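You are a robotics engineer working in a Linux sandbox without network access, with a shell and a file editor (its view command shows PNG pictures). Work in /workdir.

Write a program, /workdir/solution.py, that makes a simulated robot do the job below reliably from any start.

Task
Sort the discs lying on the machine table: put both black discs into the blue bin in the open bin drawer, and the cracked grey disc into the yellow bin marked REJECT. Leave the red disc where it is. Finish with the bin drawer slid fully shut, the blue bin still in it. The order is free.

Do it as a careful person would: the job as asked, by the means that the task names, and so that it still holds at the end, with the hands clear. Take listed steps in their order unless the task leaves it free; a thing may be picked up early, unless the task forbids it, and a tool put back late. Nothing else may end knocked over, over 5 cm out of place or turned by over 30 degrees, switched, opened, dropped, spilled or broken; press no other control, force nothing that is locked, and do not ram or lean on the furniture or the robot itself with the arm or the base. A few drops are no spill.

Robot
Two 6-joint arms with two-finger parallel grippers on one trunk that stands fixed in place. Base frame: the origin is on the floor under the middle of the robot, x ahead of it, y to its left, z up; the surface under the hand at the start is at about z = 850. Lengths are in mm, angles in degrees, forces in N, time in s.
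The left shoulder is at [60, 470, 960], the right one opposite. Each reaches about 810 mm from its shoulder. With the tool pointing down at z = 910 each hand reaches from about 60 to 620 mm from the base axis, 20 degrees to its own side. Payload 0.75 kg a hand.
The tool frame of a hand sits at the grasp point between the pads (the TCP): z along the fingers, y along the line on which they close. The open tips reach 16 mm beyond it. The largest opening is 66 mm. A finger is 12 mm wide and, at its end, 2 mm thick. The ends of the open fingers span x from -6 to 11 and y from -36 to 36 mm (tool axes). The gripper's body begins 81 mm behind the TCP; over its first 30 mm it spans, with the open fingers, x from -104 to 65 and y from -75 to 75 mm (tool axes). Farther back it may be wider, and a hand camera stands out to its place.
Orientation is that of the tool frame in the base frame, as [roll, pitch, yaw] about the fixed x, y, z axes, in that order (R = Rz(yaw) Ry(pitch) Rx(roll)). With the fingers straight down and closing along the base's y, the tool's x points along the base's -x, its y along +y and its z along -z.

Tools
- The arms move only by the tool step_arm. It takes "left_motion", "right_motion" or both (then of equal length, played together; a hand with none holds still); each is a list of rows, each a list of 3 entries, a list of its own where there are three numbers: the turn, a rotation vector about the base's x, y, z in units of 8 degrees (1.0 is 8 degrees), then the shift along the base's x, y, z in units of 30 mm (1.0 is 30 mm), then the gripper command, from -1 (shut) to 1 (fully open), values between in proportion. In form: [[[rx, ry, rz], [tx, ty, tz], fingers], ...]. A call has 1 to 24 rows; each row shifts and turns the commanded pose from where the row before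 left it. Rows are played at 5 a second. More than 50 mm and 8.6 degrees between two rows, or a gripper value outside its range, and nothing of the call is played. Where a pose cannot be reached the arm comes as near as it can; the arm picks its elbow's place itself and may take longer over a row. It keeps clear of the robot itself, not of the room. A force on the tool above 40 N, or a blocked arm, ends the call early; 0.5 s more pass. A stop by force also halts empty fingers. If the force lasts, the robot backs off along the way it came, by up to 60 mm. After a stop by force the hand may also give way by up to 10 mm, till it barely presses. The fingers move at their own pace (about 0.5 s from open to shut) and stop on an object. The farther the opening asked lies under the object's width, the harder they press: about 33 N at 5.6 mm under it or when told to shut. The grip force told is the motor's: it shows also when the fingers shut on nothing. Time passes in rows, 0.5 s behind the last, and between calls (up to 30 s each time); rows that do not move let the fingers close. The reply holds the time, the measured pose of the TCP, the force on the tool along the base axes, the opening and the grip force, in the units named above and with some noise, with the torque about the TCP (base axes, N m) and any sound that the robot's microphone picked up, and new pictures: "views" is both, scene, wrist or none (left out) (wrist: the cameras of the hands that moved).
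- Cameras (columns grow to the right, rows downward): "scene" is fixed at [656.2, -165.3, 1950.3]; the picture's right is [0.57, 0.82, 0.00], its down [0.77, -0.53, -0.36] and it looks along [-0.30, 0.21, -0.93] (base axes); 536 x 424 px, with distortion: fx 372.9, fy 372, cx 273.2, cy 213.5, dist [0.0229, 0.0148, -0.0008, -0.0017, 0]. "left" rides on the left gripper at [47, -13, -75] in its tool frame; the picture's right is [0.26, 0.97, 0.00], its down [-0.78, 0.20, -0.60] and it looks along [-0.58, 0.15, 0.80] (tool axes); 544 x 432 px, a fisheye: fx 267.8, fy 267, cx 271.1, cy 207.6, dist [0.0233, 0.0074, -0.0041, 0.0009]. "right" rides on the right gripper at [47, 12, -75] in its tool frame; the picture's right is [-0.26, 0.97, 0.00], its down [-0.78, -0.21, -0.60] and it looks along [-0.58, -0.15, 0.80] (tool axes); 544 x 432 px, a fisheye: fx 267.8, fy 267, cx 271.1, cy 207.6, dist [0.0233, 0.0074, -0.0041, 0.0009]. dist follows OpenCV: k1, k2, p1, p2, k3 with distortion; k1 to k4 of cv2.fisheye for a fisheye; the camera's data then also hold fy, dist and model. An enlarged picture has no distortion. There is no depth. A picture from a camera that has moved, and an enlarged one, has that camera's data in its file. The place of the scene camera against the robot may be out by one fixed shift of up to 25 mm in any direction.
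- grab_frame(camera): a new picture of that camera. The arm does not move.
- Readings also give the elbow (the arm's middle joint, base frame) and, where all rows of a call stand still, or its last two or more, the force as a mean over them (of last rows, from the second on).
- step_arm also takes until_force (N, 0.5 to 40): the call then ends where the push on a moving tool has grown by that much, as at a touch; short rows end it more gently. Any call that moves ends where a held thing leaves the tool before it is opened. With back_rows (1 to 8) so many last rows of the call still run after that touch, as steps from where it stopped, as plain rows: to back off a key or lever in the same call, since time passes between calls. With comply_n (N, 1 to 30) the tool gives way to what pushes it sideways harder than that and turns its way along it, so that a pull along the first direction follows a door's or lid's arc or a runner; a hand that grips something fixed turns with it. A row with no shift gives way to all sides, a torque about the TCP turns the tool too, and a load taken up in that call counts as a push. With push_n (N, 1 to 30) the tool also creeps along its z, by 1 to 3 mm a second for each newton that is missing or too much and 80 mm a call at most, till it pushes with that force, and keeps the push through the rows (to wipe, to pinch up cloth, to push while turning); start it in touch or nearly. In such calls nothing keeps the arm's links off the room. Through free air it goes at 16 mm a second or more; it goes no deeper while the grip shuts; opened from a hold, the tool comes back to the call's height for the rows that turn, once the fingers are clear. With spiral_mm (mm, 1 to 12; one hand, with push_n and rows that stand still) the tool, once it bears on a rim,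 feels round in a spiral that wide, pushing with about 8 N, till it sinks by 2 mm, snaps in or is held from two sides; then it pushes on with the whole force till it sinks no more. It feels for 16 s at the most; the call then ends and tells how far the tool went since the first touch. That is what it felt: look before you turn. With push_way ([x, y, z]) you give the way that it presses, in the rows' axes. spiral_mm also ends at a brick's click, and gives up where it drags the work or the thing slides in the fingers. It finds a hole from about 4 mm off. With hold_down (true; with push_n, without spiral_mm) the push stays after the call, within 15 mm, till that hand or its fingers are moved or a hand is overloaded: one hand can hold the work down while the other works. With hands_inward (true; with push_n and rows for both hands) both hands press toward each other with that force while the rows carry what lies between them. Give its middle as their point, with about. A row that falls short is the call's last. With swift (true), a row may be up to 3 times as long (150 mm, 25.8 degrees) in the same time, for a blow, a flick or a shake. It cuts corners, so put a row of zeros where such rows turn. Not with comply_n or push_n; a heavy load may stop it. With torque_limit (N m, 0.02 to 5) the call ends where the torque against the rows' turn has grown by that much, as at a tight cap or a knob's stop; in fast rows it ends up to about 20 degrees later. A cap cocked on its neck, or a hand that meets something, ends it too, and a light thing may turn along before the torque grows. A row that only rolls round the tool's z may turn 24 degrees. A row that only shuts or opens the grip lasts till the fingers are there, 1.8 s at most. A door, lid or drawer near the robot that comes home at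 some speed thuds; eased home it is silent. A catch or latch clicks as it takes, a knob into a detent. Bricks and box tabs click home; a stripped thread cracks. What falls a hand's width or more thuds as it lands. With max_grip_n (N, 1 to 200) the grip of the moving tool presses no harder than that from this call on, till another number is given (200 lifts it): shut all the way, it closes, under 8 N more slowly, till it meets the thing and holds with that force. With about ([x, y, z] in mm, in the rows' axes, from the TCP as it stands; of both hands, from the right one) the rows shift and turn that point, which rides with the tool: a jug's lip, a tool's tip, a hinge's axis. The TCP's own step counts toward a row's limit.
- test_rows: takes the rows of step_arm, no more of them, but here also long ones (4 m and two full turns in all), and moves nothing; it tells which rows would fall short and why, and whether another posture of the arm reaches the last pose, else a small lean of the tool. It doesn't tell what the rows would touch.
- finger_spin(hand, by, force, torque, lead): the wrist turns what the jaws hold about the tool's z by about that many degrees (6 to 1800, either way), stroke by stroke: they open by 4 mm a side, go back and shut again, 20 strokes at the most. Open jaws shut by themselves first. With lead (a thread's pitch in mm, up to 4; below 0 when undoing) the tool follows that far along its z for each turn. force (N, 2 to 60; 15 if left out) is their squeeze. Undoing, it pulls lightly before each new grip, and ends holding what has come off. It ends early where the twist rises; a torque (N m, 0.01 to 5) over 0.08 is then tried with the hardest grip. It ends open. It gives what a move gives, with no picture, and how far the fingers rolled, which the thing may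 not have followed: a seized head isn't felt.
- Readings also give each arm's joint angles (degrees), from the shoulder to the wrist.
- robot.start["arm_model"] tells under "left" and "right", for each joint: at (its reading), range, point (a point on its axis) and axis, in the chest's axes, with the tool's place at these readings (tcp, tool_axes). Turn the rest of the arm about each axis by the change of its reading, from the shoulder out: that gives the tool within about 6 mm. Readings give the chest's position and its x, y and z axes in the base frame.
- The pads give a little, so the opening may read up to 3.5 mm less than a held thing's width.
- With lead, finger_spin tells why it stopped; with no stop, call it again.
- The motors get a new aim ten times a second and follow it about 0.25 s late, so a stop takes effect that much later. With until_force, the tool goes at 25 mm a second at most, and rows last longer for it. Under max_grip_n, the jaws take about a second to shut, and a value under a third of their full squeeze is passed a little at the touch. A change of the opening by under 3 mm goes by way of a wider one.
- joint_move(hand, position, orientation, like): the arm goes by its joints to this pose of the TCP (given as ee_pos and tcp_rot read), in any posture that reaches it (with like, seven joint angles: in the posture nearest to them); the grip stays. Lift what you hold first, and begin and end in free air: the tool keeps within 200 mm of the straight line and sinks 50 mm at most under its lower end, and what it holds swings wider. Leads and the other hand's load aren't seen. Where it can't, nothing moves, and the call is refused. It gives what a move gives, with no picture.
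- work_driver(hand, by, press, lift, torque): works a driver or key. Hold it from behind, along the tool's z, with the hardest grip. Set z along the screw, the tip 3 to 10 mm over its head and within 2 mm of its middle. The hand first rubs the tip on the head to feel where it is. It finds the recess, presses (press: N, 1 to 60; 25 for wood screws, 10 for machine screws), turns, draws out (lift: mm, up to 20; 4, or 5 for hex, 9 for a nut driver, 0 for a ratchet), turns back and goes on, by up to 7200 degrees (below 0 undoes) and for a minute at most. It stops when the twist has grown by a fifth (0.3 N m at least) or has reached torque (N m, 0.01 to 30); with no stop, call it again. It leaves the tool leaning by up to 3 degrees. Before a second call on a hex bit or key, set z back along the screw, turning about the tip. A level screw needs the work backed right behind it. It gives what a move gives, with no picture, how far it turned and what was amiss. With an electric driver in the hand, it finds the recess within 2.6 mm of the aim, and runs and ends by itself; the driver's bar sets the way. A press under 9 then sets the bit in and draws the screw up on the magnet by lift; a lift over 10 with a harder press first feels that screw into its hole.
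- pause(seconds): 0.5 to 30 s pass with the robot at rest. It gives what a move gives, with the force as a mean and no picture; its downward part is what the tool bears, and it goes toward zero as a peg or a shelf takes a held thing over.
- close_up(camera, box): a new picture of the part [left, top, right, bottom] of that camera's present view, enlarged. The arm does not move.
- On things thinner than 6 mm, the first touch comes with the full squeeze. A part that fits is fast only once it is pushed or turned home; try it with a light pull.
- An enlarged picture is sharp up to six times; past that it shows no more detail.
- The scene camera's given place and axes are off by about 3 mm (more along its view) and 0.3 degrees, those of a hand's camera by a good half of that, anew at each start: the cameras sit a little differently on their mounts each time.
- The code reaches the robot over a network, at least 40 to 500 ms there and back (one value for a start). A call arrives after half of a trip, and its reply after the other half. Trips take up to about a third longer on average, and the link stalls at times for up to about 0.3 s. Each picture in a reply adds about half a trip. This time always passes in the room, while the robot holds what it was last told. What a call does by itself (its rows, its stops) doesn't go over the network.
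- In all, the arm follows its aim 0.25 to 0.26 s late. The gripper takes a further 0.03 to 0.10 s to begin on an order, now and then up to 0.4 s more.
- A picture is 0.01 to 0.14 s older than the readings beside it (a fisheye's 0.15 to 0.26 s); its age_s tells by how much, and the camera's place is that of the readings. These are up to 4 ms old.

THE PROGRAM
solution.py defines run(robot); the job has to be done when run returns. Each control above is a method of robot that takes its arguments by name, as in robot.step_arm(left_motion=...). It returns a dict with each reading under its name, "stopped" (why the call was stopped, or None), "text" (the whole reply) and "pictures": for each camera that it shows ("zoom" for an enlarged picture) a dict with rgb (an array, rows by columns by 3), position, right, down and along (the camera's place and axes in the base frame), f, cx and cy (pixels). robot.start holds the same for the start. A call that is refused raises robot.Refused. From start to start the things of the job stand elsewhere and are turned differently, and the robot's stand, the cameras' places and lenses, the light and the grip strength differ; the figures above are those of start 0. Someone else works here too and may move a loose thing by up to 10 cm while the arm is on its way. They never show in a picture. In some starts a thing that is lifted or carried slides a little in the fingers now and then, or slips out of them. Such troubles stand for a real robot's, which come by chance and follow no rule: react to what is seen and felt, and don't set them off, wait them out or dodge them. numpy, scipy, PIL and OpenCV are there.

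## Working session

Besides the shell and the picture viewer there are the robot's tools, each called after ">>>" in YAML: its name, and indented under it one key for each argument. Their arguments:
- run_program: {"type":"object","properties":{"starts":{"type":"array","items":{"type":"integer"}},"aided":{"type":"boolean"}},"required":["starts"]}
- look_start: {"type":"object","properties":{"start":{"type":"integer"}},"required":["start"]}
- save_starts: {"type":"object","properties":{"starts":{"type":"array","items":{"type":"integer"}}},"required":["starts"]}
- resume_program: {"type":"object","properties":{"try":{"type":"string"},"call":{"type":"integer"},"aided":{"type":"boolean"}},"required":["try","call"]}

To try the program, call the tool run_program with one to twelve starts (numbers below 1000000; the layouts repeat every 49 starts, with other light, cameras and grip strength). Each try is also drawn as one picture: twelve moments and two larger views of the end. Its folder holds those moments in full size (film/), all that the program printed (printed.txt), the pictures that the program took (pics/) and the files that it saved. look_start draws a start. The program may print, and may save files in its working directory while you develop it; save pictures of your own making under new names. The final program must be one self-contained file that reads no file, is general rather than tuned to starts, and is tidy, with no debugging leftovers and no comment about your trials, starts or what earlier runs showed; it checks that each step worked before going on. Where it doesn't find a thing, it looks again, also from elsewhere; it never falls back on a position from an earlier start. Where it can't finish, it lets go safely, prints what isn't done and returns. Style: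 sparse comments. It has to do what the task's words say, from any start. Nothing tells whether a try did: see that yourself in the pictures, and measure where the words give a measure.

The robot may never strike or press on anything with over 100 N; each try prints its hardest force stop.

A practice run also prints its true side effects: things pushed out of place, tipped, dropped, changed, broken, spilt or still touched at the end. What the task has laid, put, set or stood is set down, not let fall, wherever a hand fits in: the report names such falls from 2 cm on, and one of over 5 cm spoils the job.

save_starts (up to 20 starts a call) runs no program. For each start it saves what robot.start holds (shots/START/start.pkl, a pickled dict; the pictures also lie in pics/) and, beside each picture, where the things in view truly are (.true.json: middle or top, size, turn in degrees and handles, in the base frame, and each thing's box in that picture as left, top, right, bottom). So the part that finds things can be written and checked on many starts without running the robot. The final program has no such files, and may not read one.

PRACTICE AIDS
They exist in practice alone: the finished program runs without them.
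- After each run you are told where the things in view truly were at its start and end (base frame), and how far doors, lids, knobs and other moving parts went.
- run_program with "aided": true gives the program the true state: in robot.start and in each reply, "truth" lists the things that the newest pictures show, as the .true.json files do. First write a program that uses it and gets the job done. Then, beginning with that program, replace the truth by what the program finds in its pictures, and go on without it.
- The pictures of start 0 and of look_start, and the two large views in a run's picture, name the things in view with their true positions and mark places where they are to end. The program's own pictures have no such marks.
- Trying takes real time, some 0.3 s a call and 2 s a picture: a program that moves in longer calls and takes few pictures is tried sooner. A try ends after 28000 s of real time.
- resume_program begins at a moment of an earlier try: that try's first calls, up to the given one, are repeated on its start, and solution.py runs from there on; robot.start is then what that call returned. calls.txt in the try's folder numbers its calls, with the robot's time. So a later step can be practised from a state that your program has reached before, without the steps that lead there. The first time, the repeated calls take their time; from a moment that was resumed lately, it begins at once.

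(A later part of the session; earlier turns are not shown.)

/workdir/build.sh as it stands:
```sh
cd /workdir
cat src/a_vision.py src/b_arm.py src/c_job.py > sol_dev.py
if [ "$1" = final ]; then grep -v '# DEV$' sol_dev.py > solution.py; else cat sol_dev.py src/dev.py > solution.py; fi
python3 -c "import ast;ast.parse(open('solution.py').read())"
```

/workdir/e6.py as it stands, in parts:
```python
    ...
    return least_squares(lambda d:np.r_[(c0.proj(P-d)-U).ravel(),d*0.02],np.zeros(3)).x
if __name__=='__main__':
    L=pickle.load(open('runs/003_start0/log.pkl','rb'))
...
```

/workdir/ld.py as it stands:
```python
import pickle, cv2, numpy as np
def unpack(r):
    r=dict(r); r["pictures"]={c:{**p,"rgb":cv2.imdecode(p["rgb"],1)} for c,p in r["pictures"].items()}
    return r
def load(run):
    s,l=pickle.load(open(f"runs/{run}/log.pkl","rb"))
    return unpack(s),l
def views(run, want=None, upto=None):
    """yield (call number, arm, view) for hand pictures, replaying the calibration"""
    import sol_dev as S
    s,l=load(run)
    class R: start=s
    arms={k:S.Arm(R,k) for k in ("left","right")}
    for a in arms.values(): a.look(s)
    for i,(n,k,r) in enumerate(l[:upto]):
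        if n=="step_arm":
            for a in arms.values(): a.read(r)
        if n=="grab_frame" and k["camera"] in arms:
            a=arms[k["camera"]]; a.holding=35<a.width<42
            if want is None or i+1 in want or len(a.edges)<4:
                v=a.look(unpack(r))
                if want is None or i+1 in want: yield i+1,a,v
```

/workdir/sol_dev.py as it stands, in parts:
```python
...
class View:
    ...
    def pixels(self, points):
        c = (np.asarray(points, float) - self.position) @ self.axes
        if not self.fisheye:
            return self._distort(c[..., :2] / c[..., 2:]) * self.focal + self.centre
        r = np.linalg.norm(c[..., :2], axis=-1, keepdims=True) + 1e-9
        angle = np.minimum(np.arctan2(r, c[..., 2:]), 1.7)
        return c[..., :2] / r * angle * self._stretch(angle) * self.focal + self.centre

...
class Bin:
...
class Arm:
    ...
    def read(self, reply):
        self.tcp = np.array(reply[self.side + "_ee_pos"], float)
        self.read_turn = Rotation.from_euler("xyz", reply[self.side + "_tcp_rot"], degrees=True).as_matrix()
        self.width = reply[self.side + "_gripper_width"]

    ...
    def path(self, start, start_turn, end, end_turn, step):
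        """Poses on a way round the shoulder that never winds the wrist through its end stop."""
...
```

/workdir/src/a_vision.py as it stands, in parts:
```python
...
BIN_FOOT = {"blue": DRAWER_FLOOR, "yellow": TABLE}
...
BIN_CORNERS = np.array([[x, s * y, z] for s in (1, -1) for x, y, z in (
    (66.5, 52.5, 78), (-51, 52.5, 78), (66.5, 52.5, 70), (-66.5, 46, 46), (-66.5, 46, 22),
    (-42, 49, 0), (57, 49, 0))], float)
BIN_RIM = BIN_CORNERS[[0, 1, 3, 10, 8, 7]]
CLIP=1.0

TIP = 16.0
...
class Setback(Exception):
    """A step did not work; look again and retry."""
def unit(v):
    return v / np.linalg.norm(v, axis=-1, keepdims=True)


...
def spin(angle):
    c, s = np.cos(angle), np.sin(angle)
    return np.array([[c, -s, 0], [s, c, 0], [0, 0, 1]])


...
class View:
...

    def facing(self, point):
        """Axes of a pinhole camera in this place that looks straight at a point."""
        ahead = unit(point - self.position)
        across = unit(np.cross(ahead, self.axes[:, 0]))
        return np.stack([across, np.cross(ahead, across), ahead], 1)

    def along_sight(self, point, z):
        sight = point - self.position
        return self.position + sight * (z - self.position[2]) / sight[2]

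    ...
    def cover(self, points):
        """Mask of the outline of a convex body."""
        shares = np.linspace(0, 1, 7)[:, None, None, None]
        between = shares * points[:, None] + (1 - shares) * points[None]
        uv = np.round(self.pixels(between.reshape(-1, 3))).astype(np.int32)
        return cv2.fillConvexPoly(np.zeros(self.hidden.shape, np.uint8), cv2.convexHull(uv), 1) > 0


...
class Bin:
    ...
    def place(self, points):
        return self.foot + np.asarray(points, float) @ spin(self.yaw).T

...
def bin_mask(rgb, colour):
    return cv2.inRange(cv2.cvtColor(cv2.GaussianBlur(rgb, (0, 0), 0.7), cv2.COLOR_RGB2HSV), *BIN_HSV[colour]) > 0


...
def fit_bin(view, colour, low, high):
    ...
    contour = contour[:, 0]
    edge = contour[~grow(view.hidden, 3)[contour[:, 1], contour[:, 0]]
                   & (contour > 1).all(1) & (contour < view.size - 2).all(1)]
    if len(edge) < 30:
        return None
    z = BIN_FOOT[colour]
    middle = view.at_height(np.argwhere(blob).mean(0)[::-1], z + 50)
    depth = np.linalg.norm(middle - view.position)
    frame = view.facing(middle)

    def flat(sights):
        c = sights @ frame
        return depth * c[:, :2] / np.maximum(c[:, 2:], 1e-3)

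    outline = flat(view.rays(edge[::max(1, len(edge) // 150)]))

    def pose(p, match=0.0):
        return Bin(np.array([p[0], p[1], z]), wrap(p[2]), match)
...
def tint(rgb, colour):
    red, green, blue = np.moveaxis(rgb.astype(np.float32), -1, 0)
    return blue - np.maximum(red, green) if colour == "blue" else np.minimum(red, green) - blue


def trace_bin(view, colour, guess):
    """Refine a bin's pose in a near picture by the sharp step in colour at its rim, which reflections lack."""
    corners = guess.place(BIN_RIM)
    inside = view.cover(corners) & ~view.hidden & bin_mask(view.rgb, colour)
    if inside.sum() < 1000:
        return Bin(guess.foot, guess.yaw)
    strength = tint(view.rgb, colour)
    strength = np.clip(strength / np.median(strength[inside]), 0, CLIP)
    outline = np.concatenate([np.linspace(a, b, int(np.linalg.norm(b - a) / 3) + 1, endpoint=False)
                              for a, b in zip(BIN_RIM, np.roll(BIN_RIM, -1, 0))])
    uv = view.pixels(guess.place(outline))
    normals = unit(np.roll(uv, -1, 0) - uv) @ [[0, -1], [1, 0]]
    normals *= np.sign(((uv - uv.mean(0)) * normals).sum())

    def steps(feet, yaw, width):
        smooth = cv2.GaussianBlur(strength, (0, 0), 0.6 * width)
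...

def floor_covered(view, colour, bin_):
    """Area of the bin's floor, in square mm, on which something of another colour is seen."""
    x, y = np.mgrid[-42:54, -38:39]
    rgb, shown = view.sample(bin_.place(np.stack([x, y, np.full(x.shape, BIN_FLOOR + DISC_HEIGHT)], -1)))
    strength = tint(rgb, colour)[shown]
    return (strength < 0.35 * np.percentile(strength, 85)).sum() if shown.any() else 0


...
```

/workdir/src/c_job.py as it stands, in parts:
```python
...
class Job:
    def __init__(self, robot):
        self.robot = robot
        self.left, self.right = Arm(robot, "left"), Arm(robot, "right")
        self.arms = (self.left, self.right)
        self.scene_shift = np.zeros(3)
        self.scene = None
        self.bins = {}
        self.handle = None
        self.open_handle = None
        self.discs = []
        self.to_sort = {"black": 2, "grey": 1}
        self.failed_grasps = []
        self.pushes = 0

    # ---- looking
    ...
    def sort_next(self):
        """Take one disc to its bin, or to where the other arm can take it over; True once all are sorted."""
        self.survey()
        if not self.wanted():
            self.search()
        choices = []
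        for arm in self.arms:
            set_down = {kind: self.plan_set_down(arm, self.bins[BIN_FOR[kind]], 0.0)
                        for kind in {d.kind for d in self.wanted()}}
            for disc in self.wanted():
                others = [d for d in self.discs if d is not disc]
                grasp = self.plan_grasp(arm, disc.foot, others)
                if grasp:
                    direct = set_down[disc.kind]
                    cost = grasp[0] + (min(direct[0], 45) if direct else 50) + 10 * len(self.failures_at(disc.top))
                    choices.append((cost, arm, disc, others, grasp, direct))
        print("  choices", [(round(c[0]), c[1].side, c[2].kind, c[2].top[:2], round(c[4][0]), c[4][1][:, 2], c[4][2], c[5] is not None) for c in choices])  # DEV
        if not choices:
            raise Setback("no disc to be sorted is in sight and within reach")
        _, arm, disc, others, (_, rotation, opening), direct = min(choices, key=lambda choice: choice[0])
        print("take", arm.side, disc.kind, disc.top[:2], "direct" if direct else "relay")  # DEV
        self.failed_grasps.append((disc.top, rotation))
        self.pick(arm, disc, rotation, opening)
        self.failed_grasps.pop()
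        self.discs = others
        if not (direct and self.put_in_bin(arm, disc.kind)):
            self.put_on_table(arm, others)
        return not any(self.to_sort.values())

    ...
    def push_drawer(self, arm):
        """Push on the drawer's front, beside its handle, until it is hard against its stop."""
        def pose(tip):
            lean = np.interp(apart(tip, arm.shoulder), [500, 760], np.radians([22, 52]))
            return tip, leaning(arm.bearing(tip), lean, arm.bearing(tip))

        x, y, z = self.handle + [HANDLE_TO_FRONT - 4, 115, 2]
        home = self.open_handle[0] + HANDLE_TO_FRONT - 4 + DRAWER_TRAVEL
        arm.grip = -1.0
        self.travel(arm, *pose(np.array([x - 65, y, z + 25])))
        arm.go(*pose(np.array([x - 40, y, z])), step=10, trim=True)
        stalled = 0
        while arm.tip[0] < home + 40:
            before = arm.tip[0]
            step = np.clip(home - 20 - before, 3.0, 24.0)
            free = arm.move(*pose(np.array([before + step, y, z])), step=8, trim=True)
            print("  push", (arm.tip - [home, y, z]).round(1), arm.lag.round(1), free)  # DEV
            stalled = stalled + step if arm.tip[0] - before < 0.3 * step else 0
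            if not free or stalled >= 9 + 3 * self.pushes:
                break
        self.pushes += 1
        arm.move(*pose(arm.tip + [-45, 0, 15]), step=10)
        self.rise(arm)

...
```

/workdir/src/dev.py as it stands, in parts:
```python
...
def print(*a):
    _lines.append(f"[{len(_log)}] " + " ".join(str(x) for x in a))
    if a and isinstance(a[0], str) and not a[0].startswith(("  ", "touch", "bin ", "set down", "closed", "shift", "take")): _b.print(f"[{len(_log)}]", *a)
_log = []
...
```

```bash
cd /workdir && python3 - <<'EOF'
p='src/a_vision.py'; s=open(p).read()
s=s.replace("CLIP=1.0\n","").replace("0, CLIP)","0, 1.3)")
s=s.replace('''    def facing(self, point):
        """Axes of a pinhole camera in this place that looks straight at a point."""
        ahead = unit(point - self.position)
        across = unit(np.cross(ahead, self.axes[:, 0]))
        return np.stack([across, np.cross(ahead, across), ahead], 1)

''','')
s=s.replace('''    frame = view.facing(middle)
''','''    ahead = (middle - view.position) / depth
    across = unit(np.cross(ahead, view.axes[:, 0]))
    frame = np.stack([across, np.cross(ahead, across), ahead], 1)
''')
s=s.replace('''    corners = guess.place(BIN_RIM)
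    inside = view.cover(corners) &''','''    inside = view.cover(guess.place(BIN_RIM)) &''')
open(p,'w').write(s)
p='src/c_job.py'; s=open(p).read()
s=s.replace("step = np.clip(home - 20 - before, 3.0, 24.0)","step = np.clip(home - 16 - before, 2.0, 24.0)")
s=s.replace("if not free or stalled >= 9 + 3 * self.pushes:","if not free or stalled >= (4 if before > home - 10 else 10) + 4 * self.pushes:")
s=s.replace('''        if not choices:
            raise Setback("no disc to be sorted is in sight and within reach")
''','''        if not choices:
            self.vain_searches += 1
            return self.vain_searches >= 2
''')
s=s.replace("        self.pushes = 0\n","        self.vain_searches = 0\n        self.pushes = 0\n")
s=s.replace("True once all are sorted.","True once none is left.")
open(p,'w').write(s)
p='src/dev.py'; s=open(p).read()
s=s.replace('''a[0].startswith(("  ", "touch", "bin ", ''','''a[0].startswith(("  ", "touch", "bin", "drawer m", ''')
open(p,'w').write(s)
EOF
bash build.sh
```

```text
(no output)
```

>>> run_program:
  starts: [0,2,11,12,22,33]

```text
start 0: the program ran to its end; ended at 321 s after 191 calls; force stops 1, the hardest at 40 N; side effects: none; picture: runs/008_start0/film.png
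truly, at the start (base frame, mm): black disc middle [495.0, 53.0, 852.0], turned 77.0 degrees; blue bin middle [663.0, 337.0, 902.0], turned -90.0 degrees; black disc middle [328.0, 158.0, 852.0], turned -112.0 degrees; grey disc middle [319.0, 54.0, 852.0], turned -84.0 degrees; parts bin middle [353.0, -143.0, 889.0], turned -5.0 degrees; bin drawer middle [649.0, 200.0, 884.0], slid to 170.0 (shut 0.0, open 170.0); red disc middle [362.0, 450.0, 852.0], turned -90.0 degrees
truly, at the end (base frame, mm): black disc middle [841.0, 341.0, 872.0], turned -14.0 degrees; blue bin middle [834.0, 338.0, 902.0], turned -91.0 degrees; black disc middle [837.0, 340.0, 867.0], turned 175.0 degrees; grey disc middle [351.0, -146.0, 855.0], turned -120.0 degrees; parts bin middle [353.0, -144.0, 889.0], turned -5.0 degrees; bin drawer middle [819.0, 200.0, 884.0], slid to -0.0 (shut 0.0, open 170.0); red disc middle [362.0, 450.0, 852.0], turned -90.0 degrees
truly, parts that move: bin drawer slides from 0 (shut) to 170 (open) mm: 170 at the start, 0 to 170 on the way, -0 at the end; top machine drawer slides from 0 (shut) to 360 (open) mm: 0 at the start, 0 to 0 on the way, 0 at the end; suction pen button slides from 0 (shut) to 3 (open) mm: -0 at the start, -0 to -0 on the way, -0 at the end; second cupboard door turns from 0 (shut) to 110 (open) degrees: 0 at the start, 0 to 0 on the way, 0 at the end; upper locking lever turns from 0 (shut) to 42 (open) degrees: -0 at the start, -0 to -0 on the way, -0 at the end; lower locking lever turns from 0 (shut) to 36 (open) degrees: 0 at the start, 0 to 0 on the way, 0 at the end
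[181] STOP stopped in row 1 (left hand): the force on the tool passed its limit at 40 N (the readings are from after the stop); the commanded pose is now the mea
[191] Done: the discs are sorted and the drawer is shut.

start 2: the program ran to its end; ended at 280 s after 193 calls; force stops 1, the hardest at 40 N; side effects: none; picture: runs/008_start2/film.png
truly, at the start (base frame, mm): black disc middle [440.0, -7.0, 852.0], turned -177.0 degrees; blue bin middle [663.0, 287.0, 902.0], turned -90.0 degrees; black disc middle [468.0, 282.0, 852.0], turned -167.0 degrees; grey disc middle [302.0, -3.0, 852.0], turned -78.0 degrees; parts bin middle [366.0, -202.0, 889.0], turned -65.0 degrees; bin drawer middle [649.0, 150.0, 884.0], slid to 170.0 (shut 0.0, open 170.0); red disc middle [362.0, 434.0, 852.0], turned -90.0 degrees
truly, at the end (base frame, mm): black disc middle [831.0, 291.0, 872.0], turned 116.0 degrees; blue bin middle [829.0, 287.0, 902.0], turned -90.0 degrees; black disc middle [832.0, 287.0, 867.0], turned 114.0 degrees; grey disc middle [365.0, -204.0, 855.0], turned 4.0 degrees; parts bin middle [361.0, -205.0, 889.0], turned -65.0 degrees; bin drawer middle [819.0, 150.0, 884.0], slid to -0.0 (shut 0.0, open 170.0); red disc middle [362.0, 434.0, 852.0], turned -90.0 degrees
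truly, parts that move: bin drawer slides from 0 (shut) to 170 (open) mm: 170 at the start, 0 to 170 on the way, -0 at the end; top machine drawer slides from 0 (shut) to 360 (open) mm: 0 at the start, 0 to 0 on the way, 0 at the end; suction pen button slides from 0 (shut) to 3 (open) mm: -0 at the start, -0 to -0 on the way, -0 at the end; second cupboard door turns from 0 (shut) to 110 (open) degrees: 0 at the start, 0 to 0 on the way, 0 at the end; upper locking lever turns from 0 (shut) to 42 (open) degrees: -0 at the start, -0 to -0 on the way, -0 at the end; lower locking lever turns from 0 (shut) to 36 (open) degrees: 0 at the start, 0 to 0 on the way, 0 at the end
[183] STOP stopped in row 1 (left hand): the force on the tool passed its limit at 40 N (the readings are from after the stop); the commanded pose is now the mea
[193] Done: the discs are sorted and the drawer is shut.

start 11: the program ran to its end; ended at 586 s after 408 calls; force stops 1, the hardest at 40 N; side effects: none; picture: runs/008_start11/film.png
truly, at the start (base frame, mm): black disc middle [476.0, -166.0, 852.0], turned -104.0 degrees; blue bin middle [663.0, 337.0, 902.0], turned -90.0 degrees; black disc middle [271.0, 21.0, 852.0], turned 138.0 degrees; grey disc middle [349.0, -259.0, 852.0], turned -15.0 degrees; parts bin middle [447.0, -405.0, 889.0], turned 179.0 degrees; bin drawer middle [649.0, 200.0, 884.0], slid to 170.0 (shut 0.0, open 170.0); red disc middle [362.0, 267.0, 852.0], turned -90.0 degrees
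truly, at the end (base frame, mm): black disc middle [838.0, 340.0, 872.0], turned -118.0 degrees; blue bin middle [833.0, 337.0, 902.0], turned -90.0 degrees; black disc middle [840.0, 346.0, 867.0], turned 82.0 degrees; grey disc middle [439.0, -405.0, 855.0], turned -35.0 degrees; parts bin middle [446.0, -410.0, 889.0], turned -180.0 degrees; bin drawer middle [819.0, 200.0, 884.0], slid to -0.0 (shut 0.0, open 170.0)
truly, parts that move: bin drawer slides from 0 (shut) to 170 (open) mm: 170 at the start, 0 to 170 on the way, -0 at the end; top machine drawer slides from 0 (shut) to 360 (open) mm: 0 at the start, 0 to 0 on the way, 0 at the end; suction pen button slides from 0 (shut) to 3 (open) mm: -0 at the start, -0 to -0 on the way, -0 at the end; second cupboard door turns from 0 (shut) to 110 (open) degrees: 0 at the start, 0 to 0 on the way, 0 at the end; upper locking lever turns from 0 (shut) to 42 (open) degrees: -0 at the start, -0 to -0 on the way, -0 at the end; lower locking lever turns from 0 (shut) to 36 (open) degrees: 0 at the start, 0 to 0 on the way, 0 at the end
[127] STOP stopped in row 1 (left hand): the force on the tool passed its limit at 40 N (the readings are from after the stop); the commanded pose is now the mea
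[254] Looking again: the fingers did not come down beside the disc
[320] Looking again: the fingers did not come down beside the disc
[408] Done: the discs are sorted and the drawer is shut.

start 12: the program ran to its end; ended at 354 s after 234 calls; force stops 0; side effects: none; picture: runs/008_start12/film.png
truly, at the start (base frame, mm): black disc middle [515.0, -121.0, 852.0], turned 27.0 degrees; blue bin middle [713.0, 387.0, 902.0], turned -90.0 degrees; black disc middle [376.0, 243.0, 852.0], turned -81.0 degrees; grey disc middle [397.0, -134.0, 852.0], turned 165.0 degrees; parts bin middle [486.0, -354.0, 889.0], turned -29.0 degrees; bin drawer middle [699.0, 250.0, 884.0], slid to 170.0 (shut 0.0, open 170.0); red disc middle [412.0, 318.0, 852.0], turned -90.0 degrees
truly, at the end (base frame, mm): black disc middle [891.0, 390.0, 872.0], turned -24.0 degrees; blue bin middle [883.0, 387.0, 902.0], turned -90.0 degrees; black disc middle [891.0, 390.0, 867.0], turned -157.0 degrees; grey disc middle [483.0, -354.0, 855.0], turned 121.0 degrees; parts bin middle [486.0, -354.0, 889.0], turned -29.0 degrees; bin drawer middle [869.0, 250.0, 884.0], slid to -0.0 (shut 0.0, open 170.0)
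truly, parts that move: bin drawer slides from 0 (shut) to 170 (open) mm: 170 at the start, 0 to 170 on the way, -0 at the end; top machine drawer slides from 0 (shut) to 360 (open) mm: 0 at the start, 0 to 0 on the way, 0 at the end; suction pen button slides from 0 (shut) to 3 (open) mm: -0 at the start, -0 to -0 on the way, -0 at the end; upper locking lever turns from 0 (shut) to 42 (open) degrees: -0 at the start, -0 to -0 on the way, -0 at the end; lower locking lever turns from 0 (shut) to 36 (open) degrees: 0 at the start, 0 to 0 on the way, 0 at the end; second cupboard door turns from 0 (shut) to 110 (open) degrees: 0 at the start, 0 to 0 on the way, 0 at the end
[234] Done: the discs are sorted and the drawer is shut.

start 22: the program ran to its end; ended at 368 s after 242 calls; force stops 1, the hardest at 40 N; side effects: black disc was let fall 3 cm into its place; picture: runs/008_start22/film.png
truly, at the start (base frame, mm): black disc middle [529.0, -106.0, 852.0], turned -111.0 degrees; blue bin middle [713.0, 287.0, 902.0], turned -90.0 degrees; black disc middle [405.0, 169.0, 852.0], turned 5.0 degrees; grey disc middle [464.0, -281.0, 852.0], turned 142.0 degrees; parts bin middle [514.0, -453.0, 889.0], turned -11.0 degrees; bin drawer middle [699.0, 150.0, 884.0], slid to 170.0 (shut 0.0, open 170.0); red disc middle [412.0, 257.0, 852.0], turned -90.0 degrees
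truly, at the end (base frame, mm): black disc middle [902.0, 286.0, 872.0], turned -165.0 degrees; blue bin middle [884.0, 287.0, 902.0], turned -90.0 degrees; black disc middle [909.0, 283.0, 867.0], turned -59.0 degrees; grey disc middle [507.0, -452.0, 855.0], turned 121.0 degrees; parts bin middle [513.0, -452.0, 889.0], turned -11.0 degrees; bin drawer middle [869.0, 150.0, 884.0], slid to -0.0 (shut 0.0, open 170.0)
truly, parts that move: bin drawer slides from 0 (shut) to 170 (open) mm: 170 at the start, 0 to 170 on the way, -0 at the end; top machine drawer slides from 0 (shut) to 360 (open) mm: 0 at the start, 0 to 0 on the way, 0 at the end; suction pen button slides from 0 (shut) to 3 (open) mm: -0 at the start, -0 to -0 on the way, -0 at the end; upper locking lever turns from 0 (shut) to 42 (open) degrees: -0 at the start, -0 to -0 on the way, -0 at the end; lower locking lever turns from 0 (shut) to 36 (open) degrees: 0 at the start, 0 to 0 on the way, 0 at the end; second cupboard door turns from 0 (shut) to 110 (open) degrees: 0 at the start, 0 to 0 on the way, 0 at the end
[232] STOP stopped in row 1 (left hand): the force on the tool passed its limit at 40 N (the readings are from after the stop); the commanded pose is now the mea
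[242] Done: the discs are sorted and the drawer is shut.

start 33: the program ran to its end; ended at 286 s after 198 calls; force stops 1, the hardest at 40 N; side effects: black disc was let fall 3 cm into its place; black disc was let fall 4 cm into its place; picture: runs/008_start33/film.png
truly, at the start (base frame, mm): black disc middle [506.0, 117.0, 852.0], turned 13.0 degrees; blue bin middle [704.0, 378.0, 902.0], turned 88.0 degrees; black disc middle [399.0, 248.0, 852.0], turned 148.0 degrees; grey disc middle [341.0, -43.0, 852.0], turned 31.0 degrees; parts bin middle [481.0, -246.0, 889.0], turned -175.0 degrees; bin drawer middle [699.0, 250.0, 884.0], slid to 170.0 (shut 0.0, open 170.0); red disc middle [412.0, 365.0, 852.0], turned -90.0 degrees
truly, at the end (base frame, mm): black disc middle [888.0, 391.0, 872.0], turned -52.0 degrees; blue bin middle [872.0, 383.0, 902.0], turned 90.0 degrees; black disc middle [885.0, 383.0, 867.0], turned 103.0 degrees; grey disc middle [475.0, -243.0, 855.0], turned 10.0 degrees; parts bin middle [481.0, -246.0, 889.0], turned -175.0 degrees; bin drawer middle [869.0, 250.0, 884.0], slid to -0.0 (shut 0.0, open 170.0)
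truly, parts that move: bin drawer slides from 0 (shut) to 170 (open) mm: 170 at the start, 0 to 170 on the way, -0 at the end; top machine drawer slides from 0 (shut) to 360 (open) mm: 0 at the start, 0 to 0 on the way, 0 at the end; suction pen button slides from 0 (shut) to 3 (open) mm: -0 at the start, -0 to -0 on the way, -0 at the end; second cupboard door turns from 0 (shut) to 110 (open) degrees: 0 at the start, 0 to 0 on the way, 0 at the end; upper locking lever turns from 0 (shut) to 42 (open) degrees: -0 at the start, -0 to -0 on the way, -0 at the end; lower locking lever turns from 0 (shut) to 36 (open) degrees: 0 at the start, 0 to 0 on the way, 0 at the end
[188] STOP stopped in row 1 (left hand): the force on the tool passed its limit at 40 N (the readings are from after the stop); the commanded pose is now the mea
[198] Done: the discs are sorted and the drawer is shut.
```

```bash
cd /workdir; for s in 11 22 33; do echo == $s; grep -E "take|touch|closed|set down|lower (0|20|52) |covered|bin |STOP|SHORT|Look|shift" runs/008_start$s/dev.txt | sed 's/array//g' | cut -c1-150; done
```

```text
== 11
[20] shift 6 [-3.93 16.15  5.86] [([-0.4, -0.1,  1. ,  1.6, -0.9]), ([ 0.4, -0. , -1.7, -1.1, -5.8])]
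[26] take right grey [ 347. -264.] direct
[44] touch miss [ 0.4  0.6 -2.7] tilt [-0.1 -0.7  0.3] foot [ 349.6 -261.   848. ] lag [  1.2  -0.2 -12.1]
[45] closed 38.9
[51] bin yellow Bin([ 446.4 -405.   847.8] -90.2 m0.99) was Bin([ 444.9 -411.   850. ] -90.8 m0.96)
[51] set down 5.020697574328918 [-3. -6.  4.] [ 0.  0. -1.] [-1.  0.  0.]
[54]   lower 52 [0.4 0.4 0.5] [ 0.  -0.5 -0.2] [ 0.9  1.4 -7.1]
[56]   lower 20 [-0.2 -0.3 -0.3] [-0.2 -0.1  0. ] [ 1.2  0.3 -6.9]
[58]   lower 0 [-0.4 -0.9 -1.1] [ 0.1 -0.1  0. ] [ 0.9  1.6 -7.6]
[63]   covered 1661
[70] take left black [270.  16.] direct
[92] touch miss [-0.7 -0.9 -7.2] tilt [ 0.3 -1.  -0.5] foot [270.2  16.6 844.2] lag [  1.   -1.9 -22.5]
[109] touch miss [-0.9 -0.8 -7.2] tilt [ 0.2 -0.8 -0.7] foot [270.4  16.7 844.1] lag [  0.6  -2.9 -21.2]
[126] touch miss [-1.2 -0.6 -6.8] tilt [ 0.4 -0.7 -0.5] foot [270.1  16.5 844.4] lag [  1.2  -2.6 -20.8]
[127] STOP stopped in row 1 (left hand): the force on the tool passed its limit at 40 N (the readings are from after the stop); the commanded pose is 
[128] closed 38.7
[133] bin blue Bin([663.7 335.7 862. ] 0.0 m0.98) was Bin([658.4 330.5 862. ] 0.0 m0.87)
[133] set down 12.559534928251152 [ 6.   6.  10.6] [ 0.25  0.06 -0.97] [-0.01  1.    0.06]
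[136]   lower 52 [-1.8 -1.3 -0.5] [0.  0.2 0.1] [ 0.6  3.5 -6. ]
[138]   lower 20 [ 0.6 -2.   3.4] [0.4 0.2 0.1] [ 2.2  3.5 -0. ]
[140]   lower 0 [ 0.2 -0.9  0.5] [ 0.1 -0.1  0.1] [ 2.3  2.5 -2.6]
[145]   covered 1228
[153] take right black [ 474. -171.] relay
[171] touch miss [-0.5 -0.6 -4.4] tilt [-0.2 -0.4  0.5] foot [ 477.6 -167.9  846.8] lag [ 2.2  1.3 -8.2]
[172] closed 38.9
[197] take left black [289.  -1.] direct
[219] touch miss [-0.4 -0.2 -7.2] tilt [ 0.3 -0.6 -0.5] foot [289.   -0.6 844. ] lag [ -0.5   2.7 -24.6]
[236] touch miss [-0.5 -0.2 -7.4] tilt [ 0.3 -0.9 -0.5] foot [288.9  -0.4 843.8] lag [ -0.8   2.7 -24.2]
[253] touch miss [ 0.1 -0.5 -7.1] tilt [ 0.3 -0.7 -0.5] foot [289.2  -0.4 844.1] lag [ -0.4   2.4 -24.9]
[254] Looking again: the fingers did not come down beside the disc
[263] take left black [289.  -1.] direct
[285] touch miss [-1.  -1.6 -7.1] tilt [ 0.7 -0.3  0.2] foot [288.7   0.8 844.5] lag [ -1.6   4.4 -25. ]
[302] touch miss [ 0.5 -2.  -7.1] tilt [ 0.8 -0.2  0.1] foot [288.8   0.9 844.3] lag [ -0.2   4.1 -22.6]
[319] touch miss [ 0.4 -1.3 -7.2] tilt [ 0.8 -0.   0.1] foot [288.7   0.8 844.2] lag [ -0.6   4.5 -24.6]
[320] Looking again: the fingers did not come down beside the disc
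[329] take left black [289.  -1.] direct
[351] touch miss [ 0.9 -0.8 -6.7] tilt [-0.  -0.6 -1.4] foot [288.8  -1.4 844.3] lag [  0.1   2.7 -25.9]
[352] closed 38.8
[357] bin blue Bin([662.7 335.8 861.2] 0.0 m0.94) was Bin([657.5 330.5 862. ] 0.0 m0.87)
[357] set down 14.108951424439327 [ 6.    0.   17.01] [ 0.25 -0.06 -0.97] [ 0.01  1.   -0.06]
[360]   lower 52 [  0.    2.9 -10. ] [-1.2 -0.3  0. ] [-0.4  3.4 -6.7]
[362]   lower 20 [ 0.   0.4 -0.1] [-0.  -0.1  0. ] [ 1.4  2.6 -3. ]
[364]   lower 0 [ 1.1 -1.2  1.1] [0.3 0.  0.1] [ 1.7  1.5 -3.5]
[369]   covered 1529
== 22
[20] shift 7 [-3.31 25.33 -8.5 ] [([-0.1,  0.1,  3.5,  1.6,  1.2]), ([ 0. , -0. , -1.3,  1.9, -2. ])]
[26] take right grey [ 458. -277.] direct
[45] touch miss [-0.2  1.2 -1.5] tilt [ 0.1 -0.3 -0.3] foot [ 463.6 -277.6  848.9] lag [  1.6   1.2 -10.6]
[46] closed 38.8
[52] bin yellow Bin([ 514.8 -450.7  848.5] 79.0 m1.00) was Bin([ 507.3 -446.2  850. ] 78.5 m0.98)
[52] set down 5.084481643044485 [-3.  6.  4.] [ 0.  0. -1.] [-0.98  0.19  0.  ]
[55]   lower 52 [ 0.5 -0.1  1.8] [ 0.1 -0.2 -0. ] [ 2.2  2.4 -4.2]
[57]   lower 20 [-0.5 -0.1 -0.2] [ 0.  -0.2 -0.1] [ 1.9  2.7 -5.6]
[59]   lower 0 [-0.6  0.4 -0.4] [ 0.1  0.3 -0.2] [ 1.6  1.4 -5.6]
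[64]   covered 1315
[71] take left black [401. 166.] direct
[90] touch miss [-0.8 -0.2 -1. ] tilt [ 0.2 -0.5  0.8] foot [404.4 165.1 851.1] lag [  0.9  -2.7 -12. ]
[91] closed 38.8
[96] bin blue Bin([708.3 290.1 871. ] -0.2 m1.00) was Bin([705.3 281.9 862. ] 0.3 m0.94)
[96] set down 27.910875981865004 [24.  -6.  33.1] [ 0.55 -0.15 -0.82] [ 0.05  0.99 -0.15]
[99]   lower 52 [-1.   1.9  0.3] [-0.  -0.1  0. ] [ 3.1 -2.7  2.5]
[101]   lower 20 [-1.2  1.8  0.3] [-0.3 -0.3 -0.1] [ 3.1 -1.5  2.9]
[103]   lower 0 [ 2.  -0.7 -0.1] [-0.   0.3  0.4] [ 4.6 -2.7  3.4]
[108]   covered 1390
[116] take right black [ 523. -103.] relay
[135] touch miss [-2.3  2.7 -3.4] tilt [-0.3 -0.6  0.2] foot [ 528.9 -101.3  848. ] lag [ 2.7  2.2 -5. ]
[136] closed 39.0
[163] take left black [335.  -6.] direct
[182] touch miss [-0.9 -2.1 -1.5] tilt [ 0.5 -0.5  0.1] foot [336.1 -10.6 852. ] lag [ 1.  -1.4 -8.9]
[183] closed 39.2
[188] bin blue Bin([730.1 287.2 859. ] -0.1 m0.83) was Bin([705.4 281.9 862. ] 0.4 m0.94)
[188] set down 33.99113810694667 [ 3.    0.   42.14] [ 0.55 -0.15 -0.82] [ 0.05  0.99 -0.15]
[191]   lower 52 [ 0.4  1.9 -1. ] [-0.4  0.2  0.1] [ 2.7 -2.4  0.2]
[193]   lower 20 [0.4 0.2 0.2] [ 0.  -0.3  0.3] [ 2.7 -1.3  1.2]
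[195]   lower 0 [-0.  -1.3 -0.2] [0.1 0.1 0. ] [ 3.1 -2.7  1.3]
[200]   covered 1890
[232] STOP stopped in row 1 (left hand): the force on the tool passed its limit at 40 N (the readings are from after the stop); the commanded pose is 
== 33
[20] shift 7 [ -0.96 -22.78  -6.04] [([-0.1,  0.1,  3.1,  0.8,  0.1]), ([-0.1, -0.2, -2.4, -1.4, -0.1])]
[26] take right grey [336. -44.] direct
[48] touch miss [ 0.4 -0.6  3.2] tilt [ 0.1 -0.2  0.5] foot [341.7 -47.7 853.4] lag [ 1.2  0.9 -6.2]
[49] closed 39.0
[55] bin yellow Bin([ 480.9 -248.6  853. ] -84.4 m1.00) was Bin([ 476.4 -243.4  850. ] -85.0 m0.99)
[55] set down 5.2375905708530786 [-3. -6.  4.] [ 0.  0. -1.] [-1.  -0.1  0. ]
[58]   lower 52 [ -0.4  -1.  -13.2] [-0.7 -1.6  0.2] [ 1.7  1.8 -2.2]
[60]   lower 20 [ 0.4  0.3 -0.5] [ 0.1  0.2 -0.2] [ 1.4  1.5 -2. ]
[62]   lower 0 [ 0.5  1.1 -0.9] [ 0.2 -0.   0.2] [ 2.4 -0.7 -2.1]
[67]   covered 1449
[75] take left black [394. 244.] direct
[92] touch miss [-0.6 -0.6 -4.3] tilt [ 0.1 -0.3 -0.6] foot [396.  246.9 846.5] lag [ 1.   0.4 -8.5]
[93] closed 38.9
[98] bin blue Bin([702.7 383.8 860.5] 177.3 m0.83) was Bin([696.  374.8 862. ] 177.9 m0.97)
[98] set down 40.62326095417705 [-18.    -0.    53.77] [ 0.42 -0.27 -0.87] [-0.36  0.83 -0.43]
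[102]   lower 52 [1.7 0.3 0.6] [0.5 0.1 0.1] [ 4.  -3.2  5.6]
[104]   lower 20 [ 0.2  0.5 -2.3] [-0.4 -0.   0. ] [ 3.8 -3.   4. ]
[106]   lower 0 [-0.9 -1.2 -1.8] [ 0.  -0.3  0.3] [ 5.1 -3.   5.6]
[111]   covered 1480
[119] take left black [500. 115.] direct
[137] touch miss [ 0.2 -0.4 -6.5] tilt [ 0.5 -0.2  0.1] foot [503.9 116.3 845.1] lag [ 2.3 -0.7 -0.7]
[138] closed 38.9
[143] bin blue Bin([700.8 388.5 859.8] -179.8 m0.84) was Bin([694.  378.8 862. ] -179.8 m0.98)
[143] set down 39.91533964404798 [-15.    -6.    52.79] [ 0.42 -0.05 -0.91] [ 0.01  1.   -0.05]
[146]   lower 52 [ 1.4 -0.1 -3.8] [-0.3  0.1  0.4] [ 2.9 -2.1  6.1]
[148]   lower 20 [-1.  -0.1 -0.9] [ 0.3  0.  -0.1] [ 2.8 -2.3  7.3]
[150]   lower 0 [ 0.3 -3.   2.8] [0.4 0.1 0.2] [4.  0.2 8.2]
[155]   covered 1897
[188] STOP stopped in row 1 (left hand): the force on the tool passed its limit at 40 N (the readings are from after the stop); the commanded pose is 
```

```bash
cd /workdir && cat > ov.py <<'EOF'
import sys,re
from ld import *
import sol_dev as S
def bins(run):
    out={}
    for L in open(f"runs/{run}/dev.txt"):
        m=re.match(r"\[(\d+)\] bin (\w+) Bin\(\[(.*?)\] (\S+) m(\S+)\) was Bin\(\[(.*?)\] (\S+) m",L)
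        if m: out[int(m[1])]=(m[2],S.Bin(np.array(m[3].split(),float),np.radians(float(m[4])),float(m[5])),S.Bin(np.array(m[6].split(),float),np.radians(float(m[7]))))
    return out
def draw(v,bs,label):
    im=v.rgb[...,::-1].copy(); im=(255*(im/255)**0.7).astype(np.uint8); im[v.hidden]//=2; im[v.hidden,2]+=30
    for bb,c in bs:
        pts=np.concatenate([np.linspace(a,b,12) for a,b in zip(S.BIN_RIM,np.roll(S.BIN_RIM,-1,0))])
        cv2.polylines(im,[np.round(v.pixels(bb.place(pts))).astype(np.int32)],True,c,1)
    im=im[:300,60:490].copy(); cv2.putText(im,label,(3,290),0,0.5,(0,255,255)); return im
if __name__=="__main__":
    ims=[]
    for run in sys.argv[1:]:
        B=bins(run)
        for i,a,v in views(run,want=set(B)):
            ims.append(draw(v,[(B[i][1],(0,255,255))],f"{run} {i} {B[i][1].match}"))
    while len(ims)%3: ims.append(0*ims[0])
    cv2.imwrite("v/a.png",np.vstack([np.hstack(ims[k:k+3]) for k in range(0,len(ims),3)]))
EOF
python3 ov.py 008_start22 008_start12 008_start33
```

```text
(no output)
```

View /workdir/v/a.png

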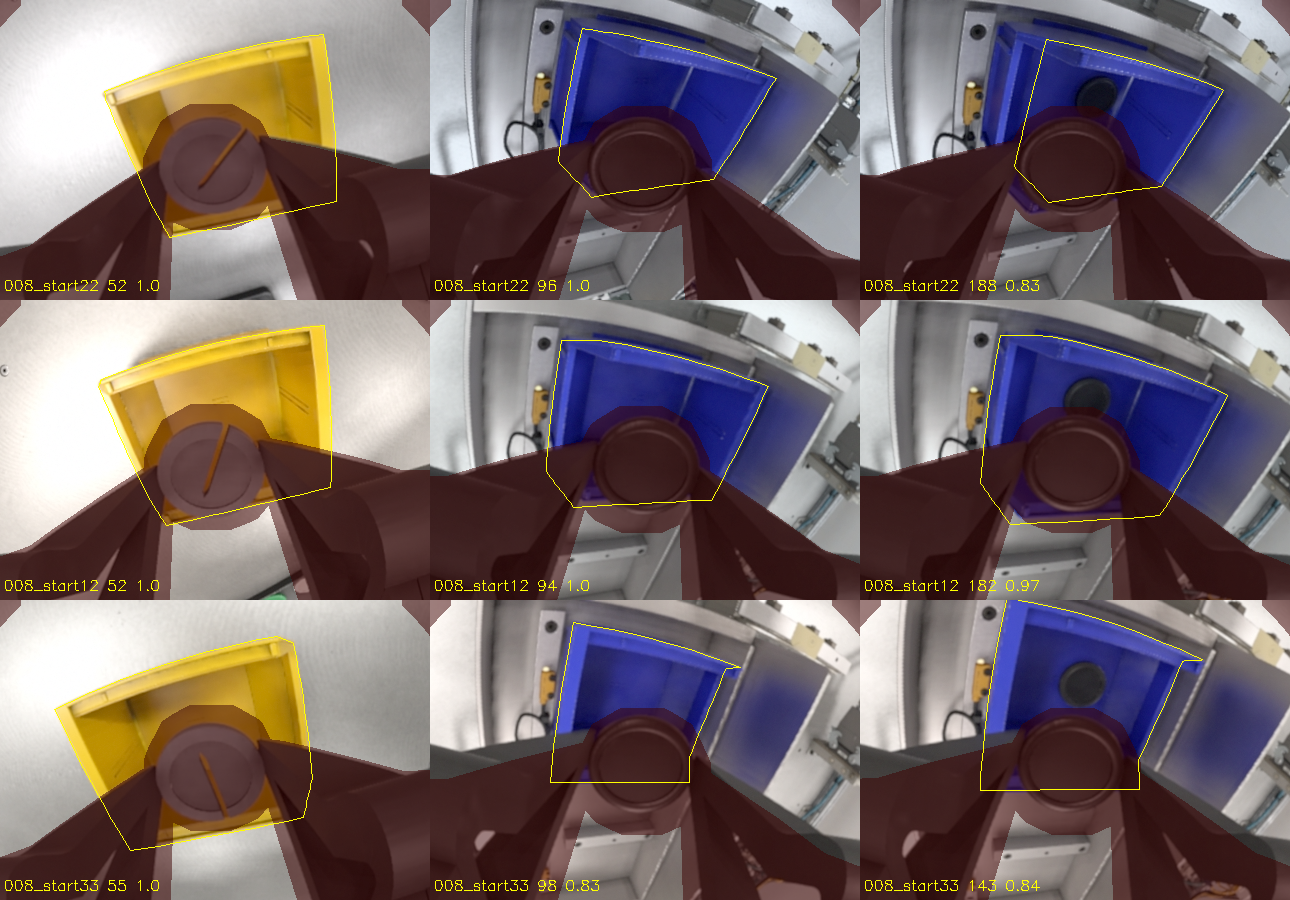

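```bash
cd /workdir && python3 - <<'EOF'
p='src/a_vision.py'; s=open(p).read()
a=s.index("def trace_bin"); b=s.index("def floor_covered")
s=s[:a]+'''OPT=dict(hull=1,xy=55,z=25,cap=0.7,spill=0)
def trace_bin(view, colour, guess):
    """Refine a bin's pose in a near picture by the sharp steps in colour at its edges, which reflections lack."""
    inside = view.cover(guess.place(BIN_RIM)) & ~view.hidden & bin_mask(view.rgb, colour)
    if inside.sum() < 1000:
        return Bin(guess.foot, guess.yaw)
    strength = tint(view.rgb, colour)
    strength = np.clip(strength / np.median(strength[inside]), 0, 1.3)

    def border(corners):
        points = np.concatenate([np.linspace(a, b, int(np.linalg.norm(b - a) / 3) + 1, endpoint=False)
                                 for a, b in zip(corners, np.roll(corners, -1, 0))])
        uv = view.pixels(guess.place(points))
        ways = unit(np.roll(uv, -1, 0) - uv) @ [[0, -1], [1, 0]]
        return points, ways * np.sign(((uv - uv.mean(0)) * ways).sum())

    outline, normals = border(BIN_RIM)
    rim = len(outline)
    if OPT["hull"]:
        shadow = view.along_sight(guess.place(BIN_CORNERS), guess.foot[2])[:, :2].astype(np.float32)
        points, ways = border(BIN_CORNERS[cv2.convexHull(shadow, returnPoints=False)[:, 0]])
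        keep = points[:, 2] >= (20 if OPT["hull"]==1 else -1)
        outline, normals = np.concatenate([outline, points[keep]]), np.concatenate([normals, ways[keep]])

    def steps(feet, yaw, width):
        smooth = cv2.GaussianBlur(strength, (0, 0), 0.6 * width)
        at = view.pixels(feet[:, None] + outline @ spin(yaw).T).astype(np.float32)
        inner, outer = (cv2.remap(smooth, (at + d * normals).astype(np.float32), None, cv2.INTER_LINEAR)
                        for d in (-width, width))
        shown = cv2.remap((~view.hidden).astype(np.uint8), at, None, cv2.INTER_NEAREST) > 0
        r = np.clip(inner - outer, 0, OPT["cap"])
        r[:, rim:] -= OPT["spill"] * np.clip(outer[:, rim:] - 0.6, 0, 1)
        return r * shown, shown

    foot, yaw = guess.foot, guess.yaw
    for spacing, reach, width in ((3.0, 7, 3.5), (0.75, 4, 1.5)):
        feet = foot + spacing * np.array(list(itertools.product(*[range(-reach, reach + 1)] * 2, range(-3, 4))))
        yaws = yaw + spacing * np.radians(0.7) * np.arange(-3, 4)
        scores = np.array([steps(feet, angle, width)[0].mean(1) for angle in yaws])
        scores *= 1 - (((feet - [*guess.foot[:2], BIN_FOOT[colour]]) / [OPT["xy"], OPT["xy"], OPT["z"]]) ** 2).sum(1)
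        best_yaw, best_foot = np.unravel_index(scores.argmax(), scores.shape)
        foot, yaw = feet[best_foot], yaws[best_yaw]
    step, shown = (a[0, :rim] for a in steps(foot[None], yaw, 3.0))
    found = normals[:rim][step > 0.25]
    pinned = np.linalg.eigvalsh(found.T @ found)[0] > 6
    return Bin(foot, yaw, len(found) / shown.sum() if pinned else 0.0)


'''+s[b:]
s=s.replace('''        sight = point - self.position
        return self.position + sight * (z - self.position[2]) / sight[2]''','''        sight = point - self.position
        return self.position + sight * (z - self.position[2]) / sight[..., 2:]''')
open(p,'w').write(s)
EOF
bash build.sh; nproc; cat > t7.py <<'EOF'
from ld import *
from ov import bins
import sol_dev as S, os, pickle
from multiprocessing import Pool
np.set_printoptions(precision=0,suppress=True,linewidth=200)
T={"008_start0":(663,337,0),"008_start2":(663,287,0),"008_start11":(663,337,0),"008_start12":(713,387,0),"008_start22":(713,287,0),"008_start33":(704,378,178),"007_start0":(663,337,0)}
if not os.path.exists("bv.pkl"):
    D=[]
    for run in T:
        B=bins(run)
        for i,a,v in views(run,want={k for k in B if B[k][0]=="blue"}): D.append((run,i,v))
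    pickle.dump(D,open("bv.pkl","wb"))
D=pickle.load(open("bv.pkl","rb"))
def one(a):
    opt,k=a; S.OPT.update(opt); run,i,v=D[k]; t=T[run]; out=[]
    for d in ((-8,-6),(8,6),(7,-7)):
        b=S.trace_bin(v,"blue",S.Bin(np.array([t[0]+d[0],t[1]+d[1],862.]),np.radians(t[2]+1)))
        out.append([*(b.foot-[t[0],t[1],862]),b.match*100])
    return np.array(out)
if __name__=="__main__":
    cv2.setNumThreads(1)
    with Pool(os.cpu_count()) as P:
        for opt in (dict(hull=0,xy=55,z=25,cap=.7,spill=0),dict(hull=1,xy=55,z=25,cap=.7,spill=0),dict(hull=1,xy=55,z=25,cap=1,spill=1),dict(hull=2,xy=55,z=25,cap=.7,spill=1)):
            R=P.map(one,[(opt,k) for k in range(len(D))]); print(opt)
            print("  ".join(f"{D[k][0][9:]}:{r[0]}"+("" if np.ptp(r[:,:3],axis=0).max()<2.5 else f"!{r[1]}{r[2]}") for k,r in enumerate(R)))
EOF
python3 t7.py
```

```text
2
{'hull': 0, 'xy': 55, 'z': 25, 'cap': 0.7, 'spill': 0}
0:[-0.  0.  2. 90.]![-0.  0.  1. 90.][-1. -0. -4. 74.]  0:[-0.  1.  2. 91.]  2:[-5. -3. -2. 82.]![-5. -2.  2. 94.][-4. -2.  3. 93.]  2:[-10.  -2.   3.  94.]  11:[ 1. -2. -1. 98.]  11:[-0. -2. -1. 96.]  12:[ -6.  -2.   5. 100.]  12:[-6. -2.  4. 96.]  22:[-5.  3.  9. 99.]![12.  1. -1. 76.][13.  0. -2. 76.]  22:[ -4.   3.   8. 100.]![14.  1. -1. 82.][14.  0. -2. 82.]  33:[-1.  6. -2. 83.]  33:[-3. 10. -2. 85.]  0:[-0.  0.  2. 88.]  0:[-1.  1. -2. 84.]  0:[-1.  1.  2. 89.]
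{'hull': 1, 'xy': 55, 'z': 25, 'cap': 0.7, 'spill': 0}
0:[-0.  0.  2. 90.]  0:[-0.  1.  2. 91.]  2:[-5. -3.  2. 93.]  2:[-10.  -2.   3.  94.]  11:[ 1. -2. -1. 98.]  11:[-0. -2. -1. 96.]  12:[-3. -2.  2. 92.]  12:[-3. -2.  1. 91.]  22:[ 6.  2.  3. 77.]  22:[ -5.   3.   9. 100.]![ 6.  2.  3. 79.][ 6.  1.  3. 79.]  33:[-0.  6. -2. 83.]  33:[-2. 10. -2. 84.]  0:[-0.  0.  2. 88.]  0:[-2.  1. -1. 83.]  0:[-1.  1.  2. 89.]
{'hull': 1, 'xy': 55, 'z': 25, 'cap': 1, 'spill': 1}
0:[-0.  0.  2. 90.]  0:[-0.  1.  2. 90.]  2:[-5. -3.  2. 93.]  2:[-10.  -2.   3.  94.]  11:[ 1. -2. -1. 98.]  11:[-0. -2. -1. 95.]  12:[-3. -2.  2. 92.]  12:[-3. -2.  2. 90.]  22:[-7.  3. 10. 93.]![ 5.  2.  3. 77.][ 6.  1.  3. 77.]  22:[-6.  3. 10. 95.]![ 6.  2.  3. 79.][ 5.  2.  4. 79.]  33:[-1.  6. -1. 83.]  33:[-2. 10. -2. 84.]  0:[-0.  0.  2. 88.]  0:[-1.  1. -1. 83.]  0:[-1.  1.  2. 89.]
{'hull': 2, 'xy': 55, 'z': 25, 'cap': 0.7, 'spill': 1}
0:[-0.  0.  2. 90.]  0:[-0.  1.  2. 90.]  2:[-5. -3.  2. 93.]  2:[-10.  -2.   3.  94.]  11:[ 1. -2. -1. 98.]  11:[-0. -2. -1. 96.]  12:[-3. -2.  2. 92.]  12:[-3. -2.  2. 90.]  22:[-7.  3. 10. 93.]![ 5.  2.  3. 77.][ 6.  1.  3. 77.]  22:[-6.  3. 10. 86.]![ 6.  2.  3. 79.][ 5.  2.  4. 79.]  33:[-0.  5. -2. 83.]  33:[-3. 15. -2.  0.]![-2. 10. -2. 84.][-3. 15. -1.  0.]  0:[-0.  0.  2. 88.]  0:[-1.  1. -1. 84.]  0:[-1.  1.  2. 89.]
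```

```bash
cd /workdir && sed -i 's/for opt in (.*/for opt in (dict(hull=0,xy=70,z=50,cap=.35,spill=0),dict(hull=1,xy=70,z=50,cap=.35,spill=0),dict(hull=1,xy=70,z=50,cap=.5,spill=0),dict(hull=1,xy=700,z=500,cap=.35,spill=0)):/; s/for d in ((-8,-6),(8,6),(7,-7))/for d in ((-12,-6),(8,6),(7,-7))/' t7.py && python3 t7.py
```

```text
{'hull': 0, 'xy': 70, 'z': 50, 'cap': 0.35, 'spill': 0}
0:[-1.  1.  2. 88.]![ 0.  1.  1. 90.][ 1.  0. -1. 90.]  0:[-1.  2.  2. 91.]  2:[-4. -2.  3. 93.]  2:[-10.  -2.   2.  94.]  11:[ 1. -1. -1. 98.]  11:[-1. -1. -1. 94.]  12:[ -6.  -2.   4. 100.]![-1. -2.  0. 89.][-1. -2.  1. 90.]  12:[-7. -2.  4. 96.]![-2. -2.  1. 92.][-2. -2.  1. 92.]  22:[-4.  3.  8. 99.]  22:[-4.  3.  8. 99.]  33:[-4.  6.  4. 81.]![-1.  6. -2. 82.][-2.  5. -2. 83.]  33:[-4. 10.  0. 84.]![-4. 10.  1. 84.][-3. 10. -2. 84.]  0:[-1.  0.  2. 89.]  0:[-2.  2.  0. 82.]  0:[-2.  2.  2. 90.]![-1.  2.  2. 89.][ 0.  1. -1. 90.]
{'hull': 1, 'xy': 70, 'z': 50, 'cap': 0.35, 'spill': 0}
0:[-1.  1.  2. 89.]![-0.  1.  2. 89.][ 1.  0. -1. 90.]  0:[-1.  2.  2. 91.]  2:[-4. -3.  3. 93.]  2:[-10.  -2.   2.  94.]  11:[ 1. -2. -1. 97.]![ 2. -2. -4. 98.][ 2. -2. -4. 98.]  11:[-1. -1. -1. 94.]  12:[-2. -2.  2. 92.]  12:[-2. -2.  1. 92.]  22:[-6.  3. 10. 99.]  22:[-6.  3. 10. 95.]  33:[-2.  5.  1. 83.]  33:[-2. 10. -1. 80.]  0:[-1.  0.  2. 89.]  0:[-2.  1. -1. 84.]  0:[-2.  1.  2. 89.]![-1.  1.  2. 90.][ 0.  0. -1. 90.]
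{'hull': 1, 'xy': 70, 'z': 50, 'cap': 0.5, 'spill': 0}
0:[-1.  0.  2. 88.]![-1.  0.  2. 90.][-1. -0. -4. 74.]  0:[-1.  2.  2. 91.]  2:[-4. -3.  3. 93.]  2:[-10.  -2.   2.  94.]  11:[ 1. -2. -1. 97.]  11:[-1. -1. -1. 94.]  12:[-2. -2.  2. 92.]  12:[-2. -2.  1. 92.]  22:[-6.  3. 10. 99.]![ 5.  2.  3. 77.][ 6.  1.  2. 76.]  22:[-6.  3.  9. 98.]![ 6.  2.  2. 79.][ 6.  1.  3. 79.]  33:[-1.  5. -1. 83.]  33:[-2. 10. -2. 85.]  0:[-1.  0.  2. 89.]  0:[-2.  0. -5. 74.]![-2.  0. -5. 75.][-1.  1. -1. 83.]  0:[-2.  1.  2. 89.]
{'hull': 1, 'xy': 700, 'z': 500, 'cap': 0.35, 'spill': 0}
0:[ 0.  1.  2. 89.]  0:[ 0.  2.  2. 91.]![-1.  2.  2. 91.][ 0.  0. -1. 91.]  2:[-4. -3.  3. 93.]  2:[-10.  -2.   2.  94.]  11:[ 2. -2. -2. 97.]![ 0. -3. -8. 82.][ 2. -2. -4. 98.]  11:[ 0. -1. -2. 94.]  12:[-2. -2.  2. 92.]  12:[-2. -2.  1. 92.]  22:[-6.  3. 10. 99.]  22:[-6.  3. 10. 95.]  33:[-1.  7.  0. 83.]  33:[-2. 11. -1. 79.]  0:[ 1.  0. -1. 90.]![-1.  0.  2. 88.][ 0. -0. -1. 89.]  0:[-2.  1. -1. 84.]![-2.  0. -5. 75.][-1.  1. -1. 83.]  0:[-1.  1.  2. 89.]
```

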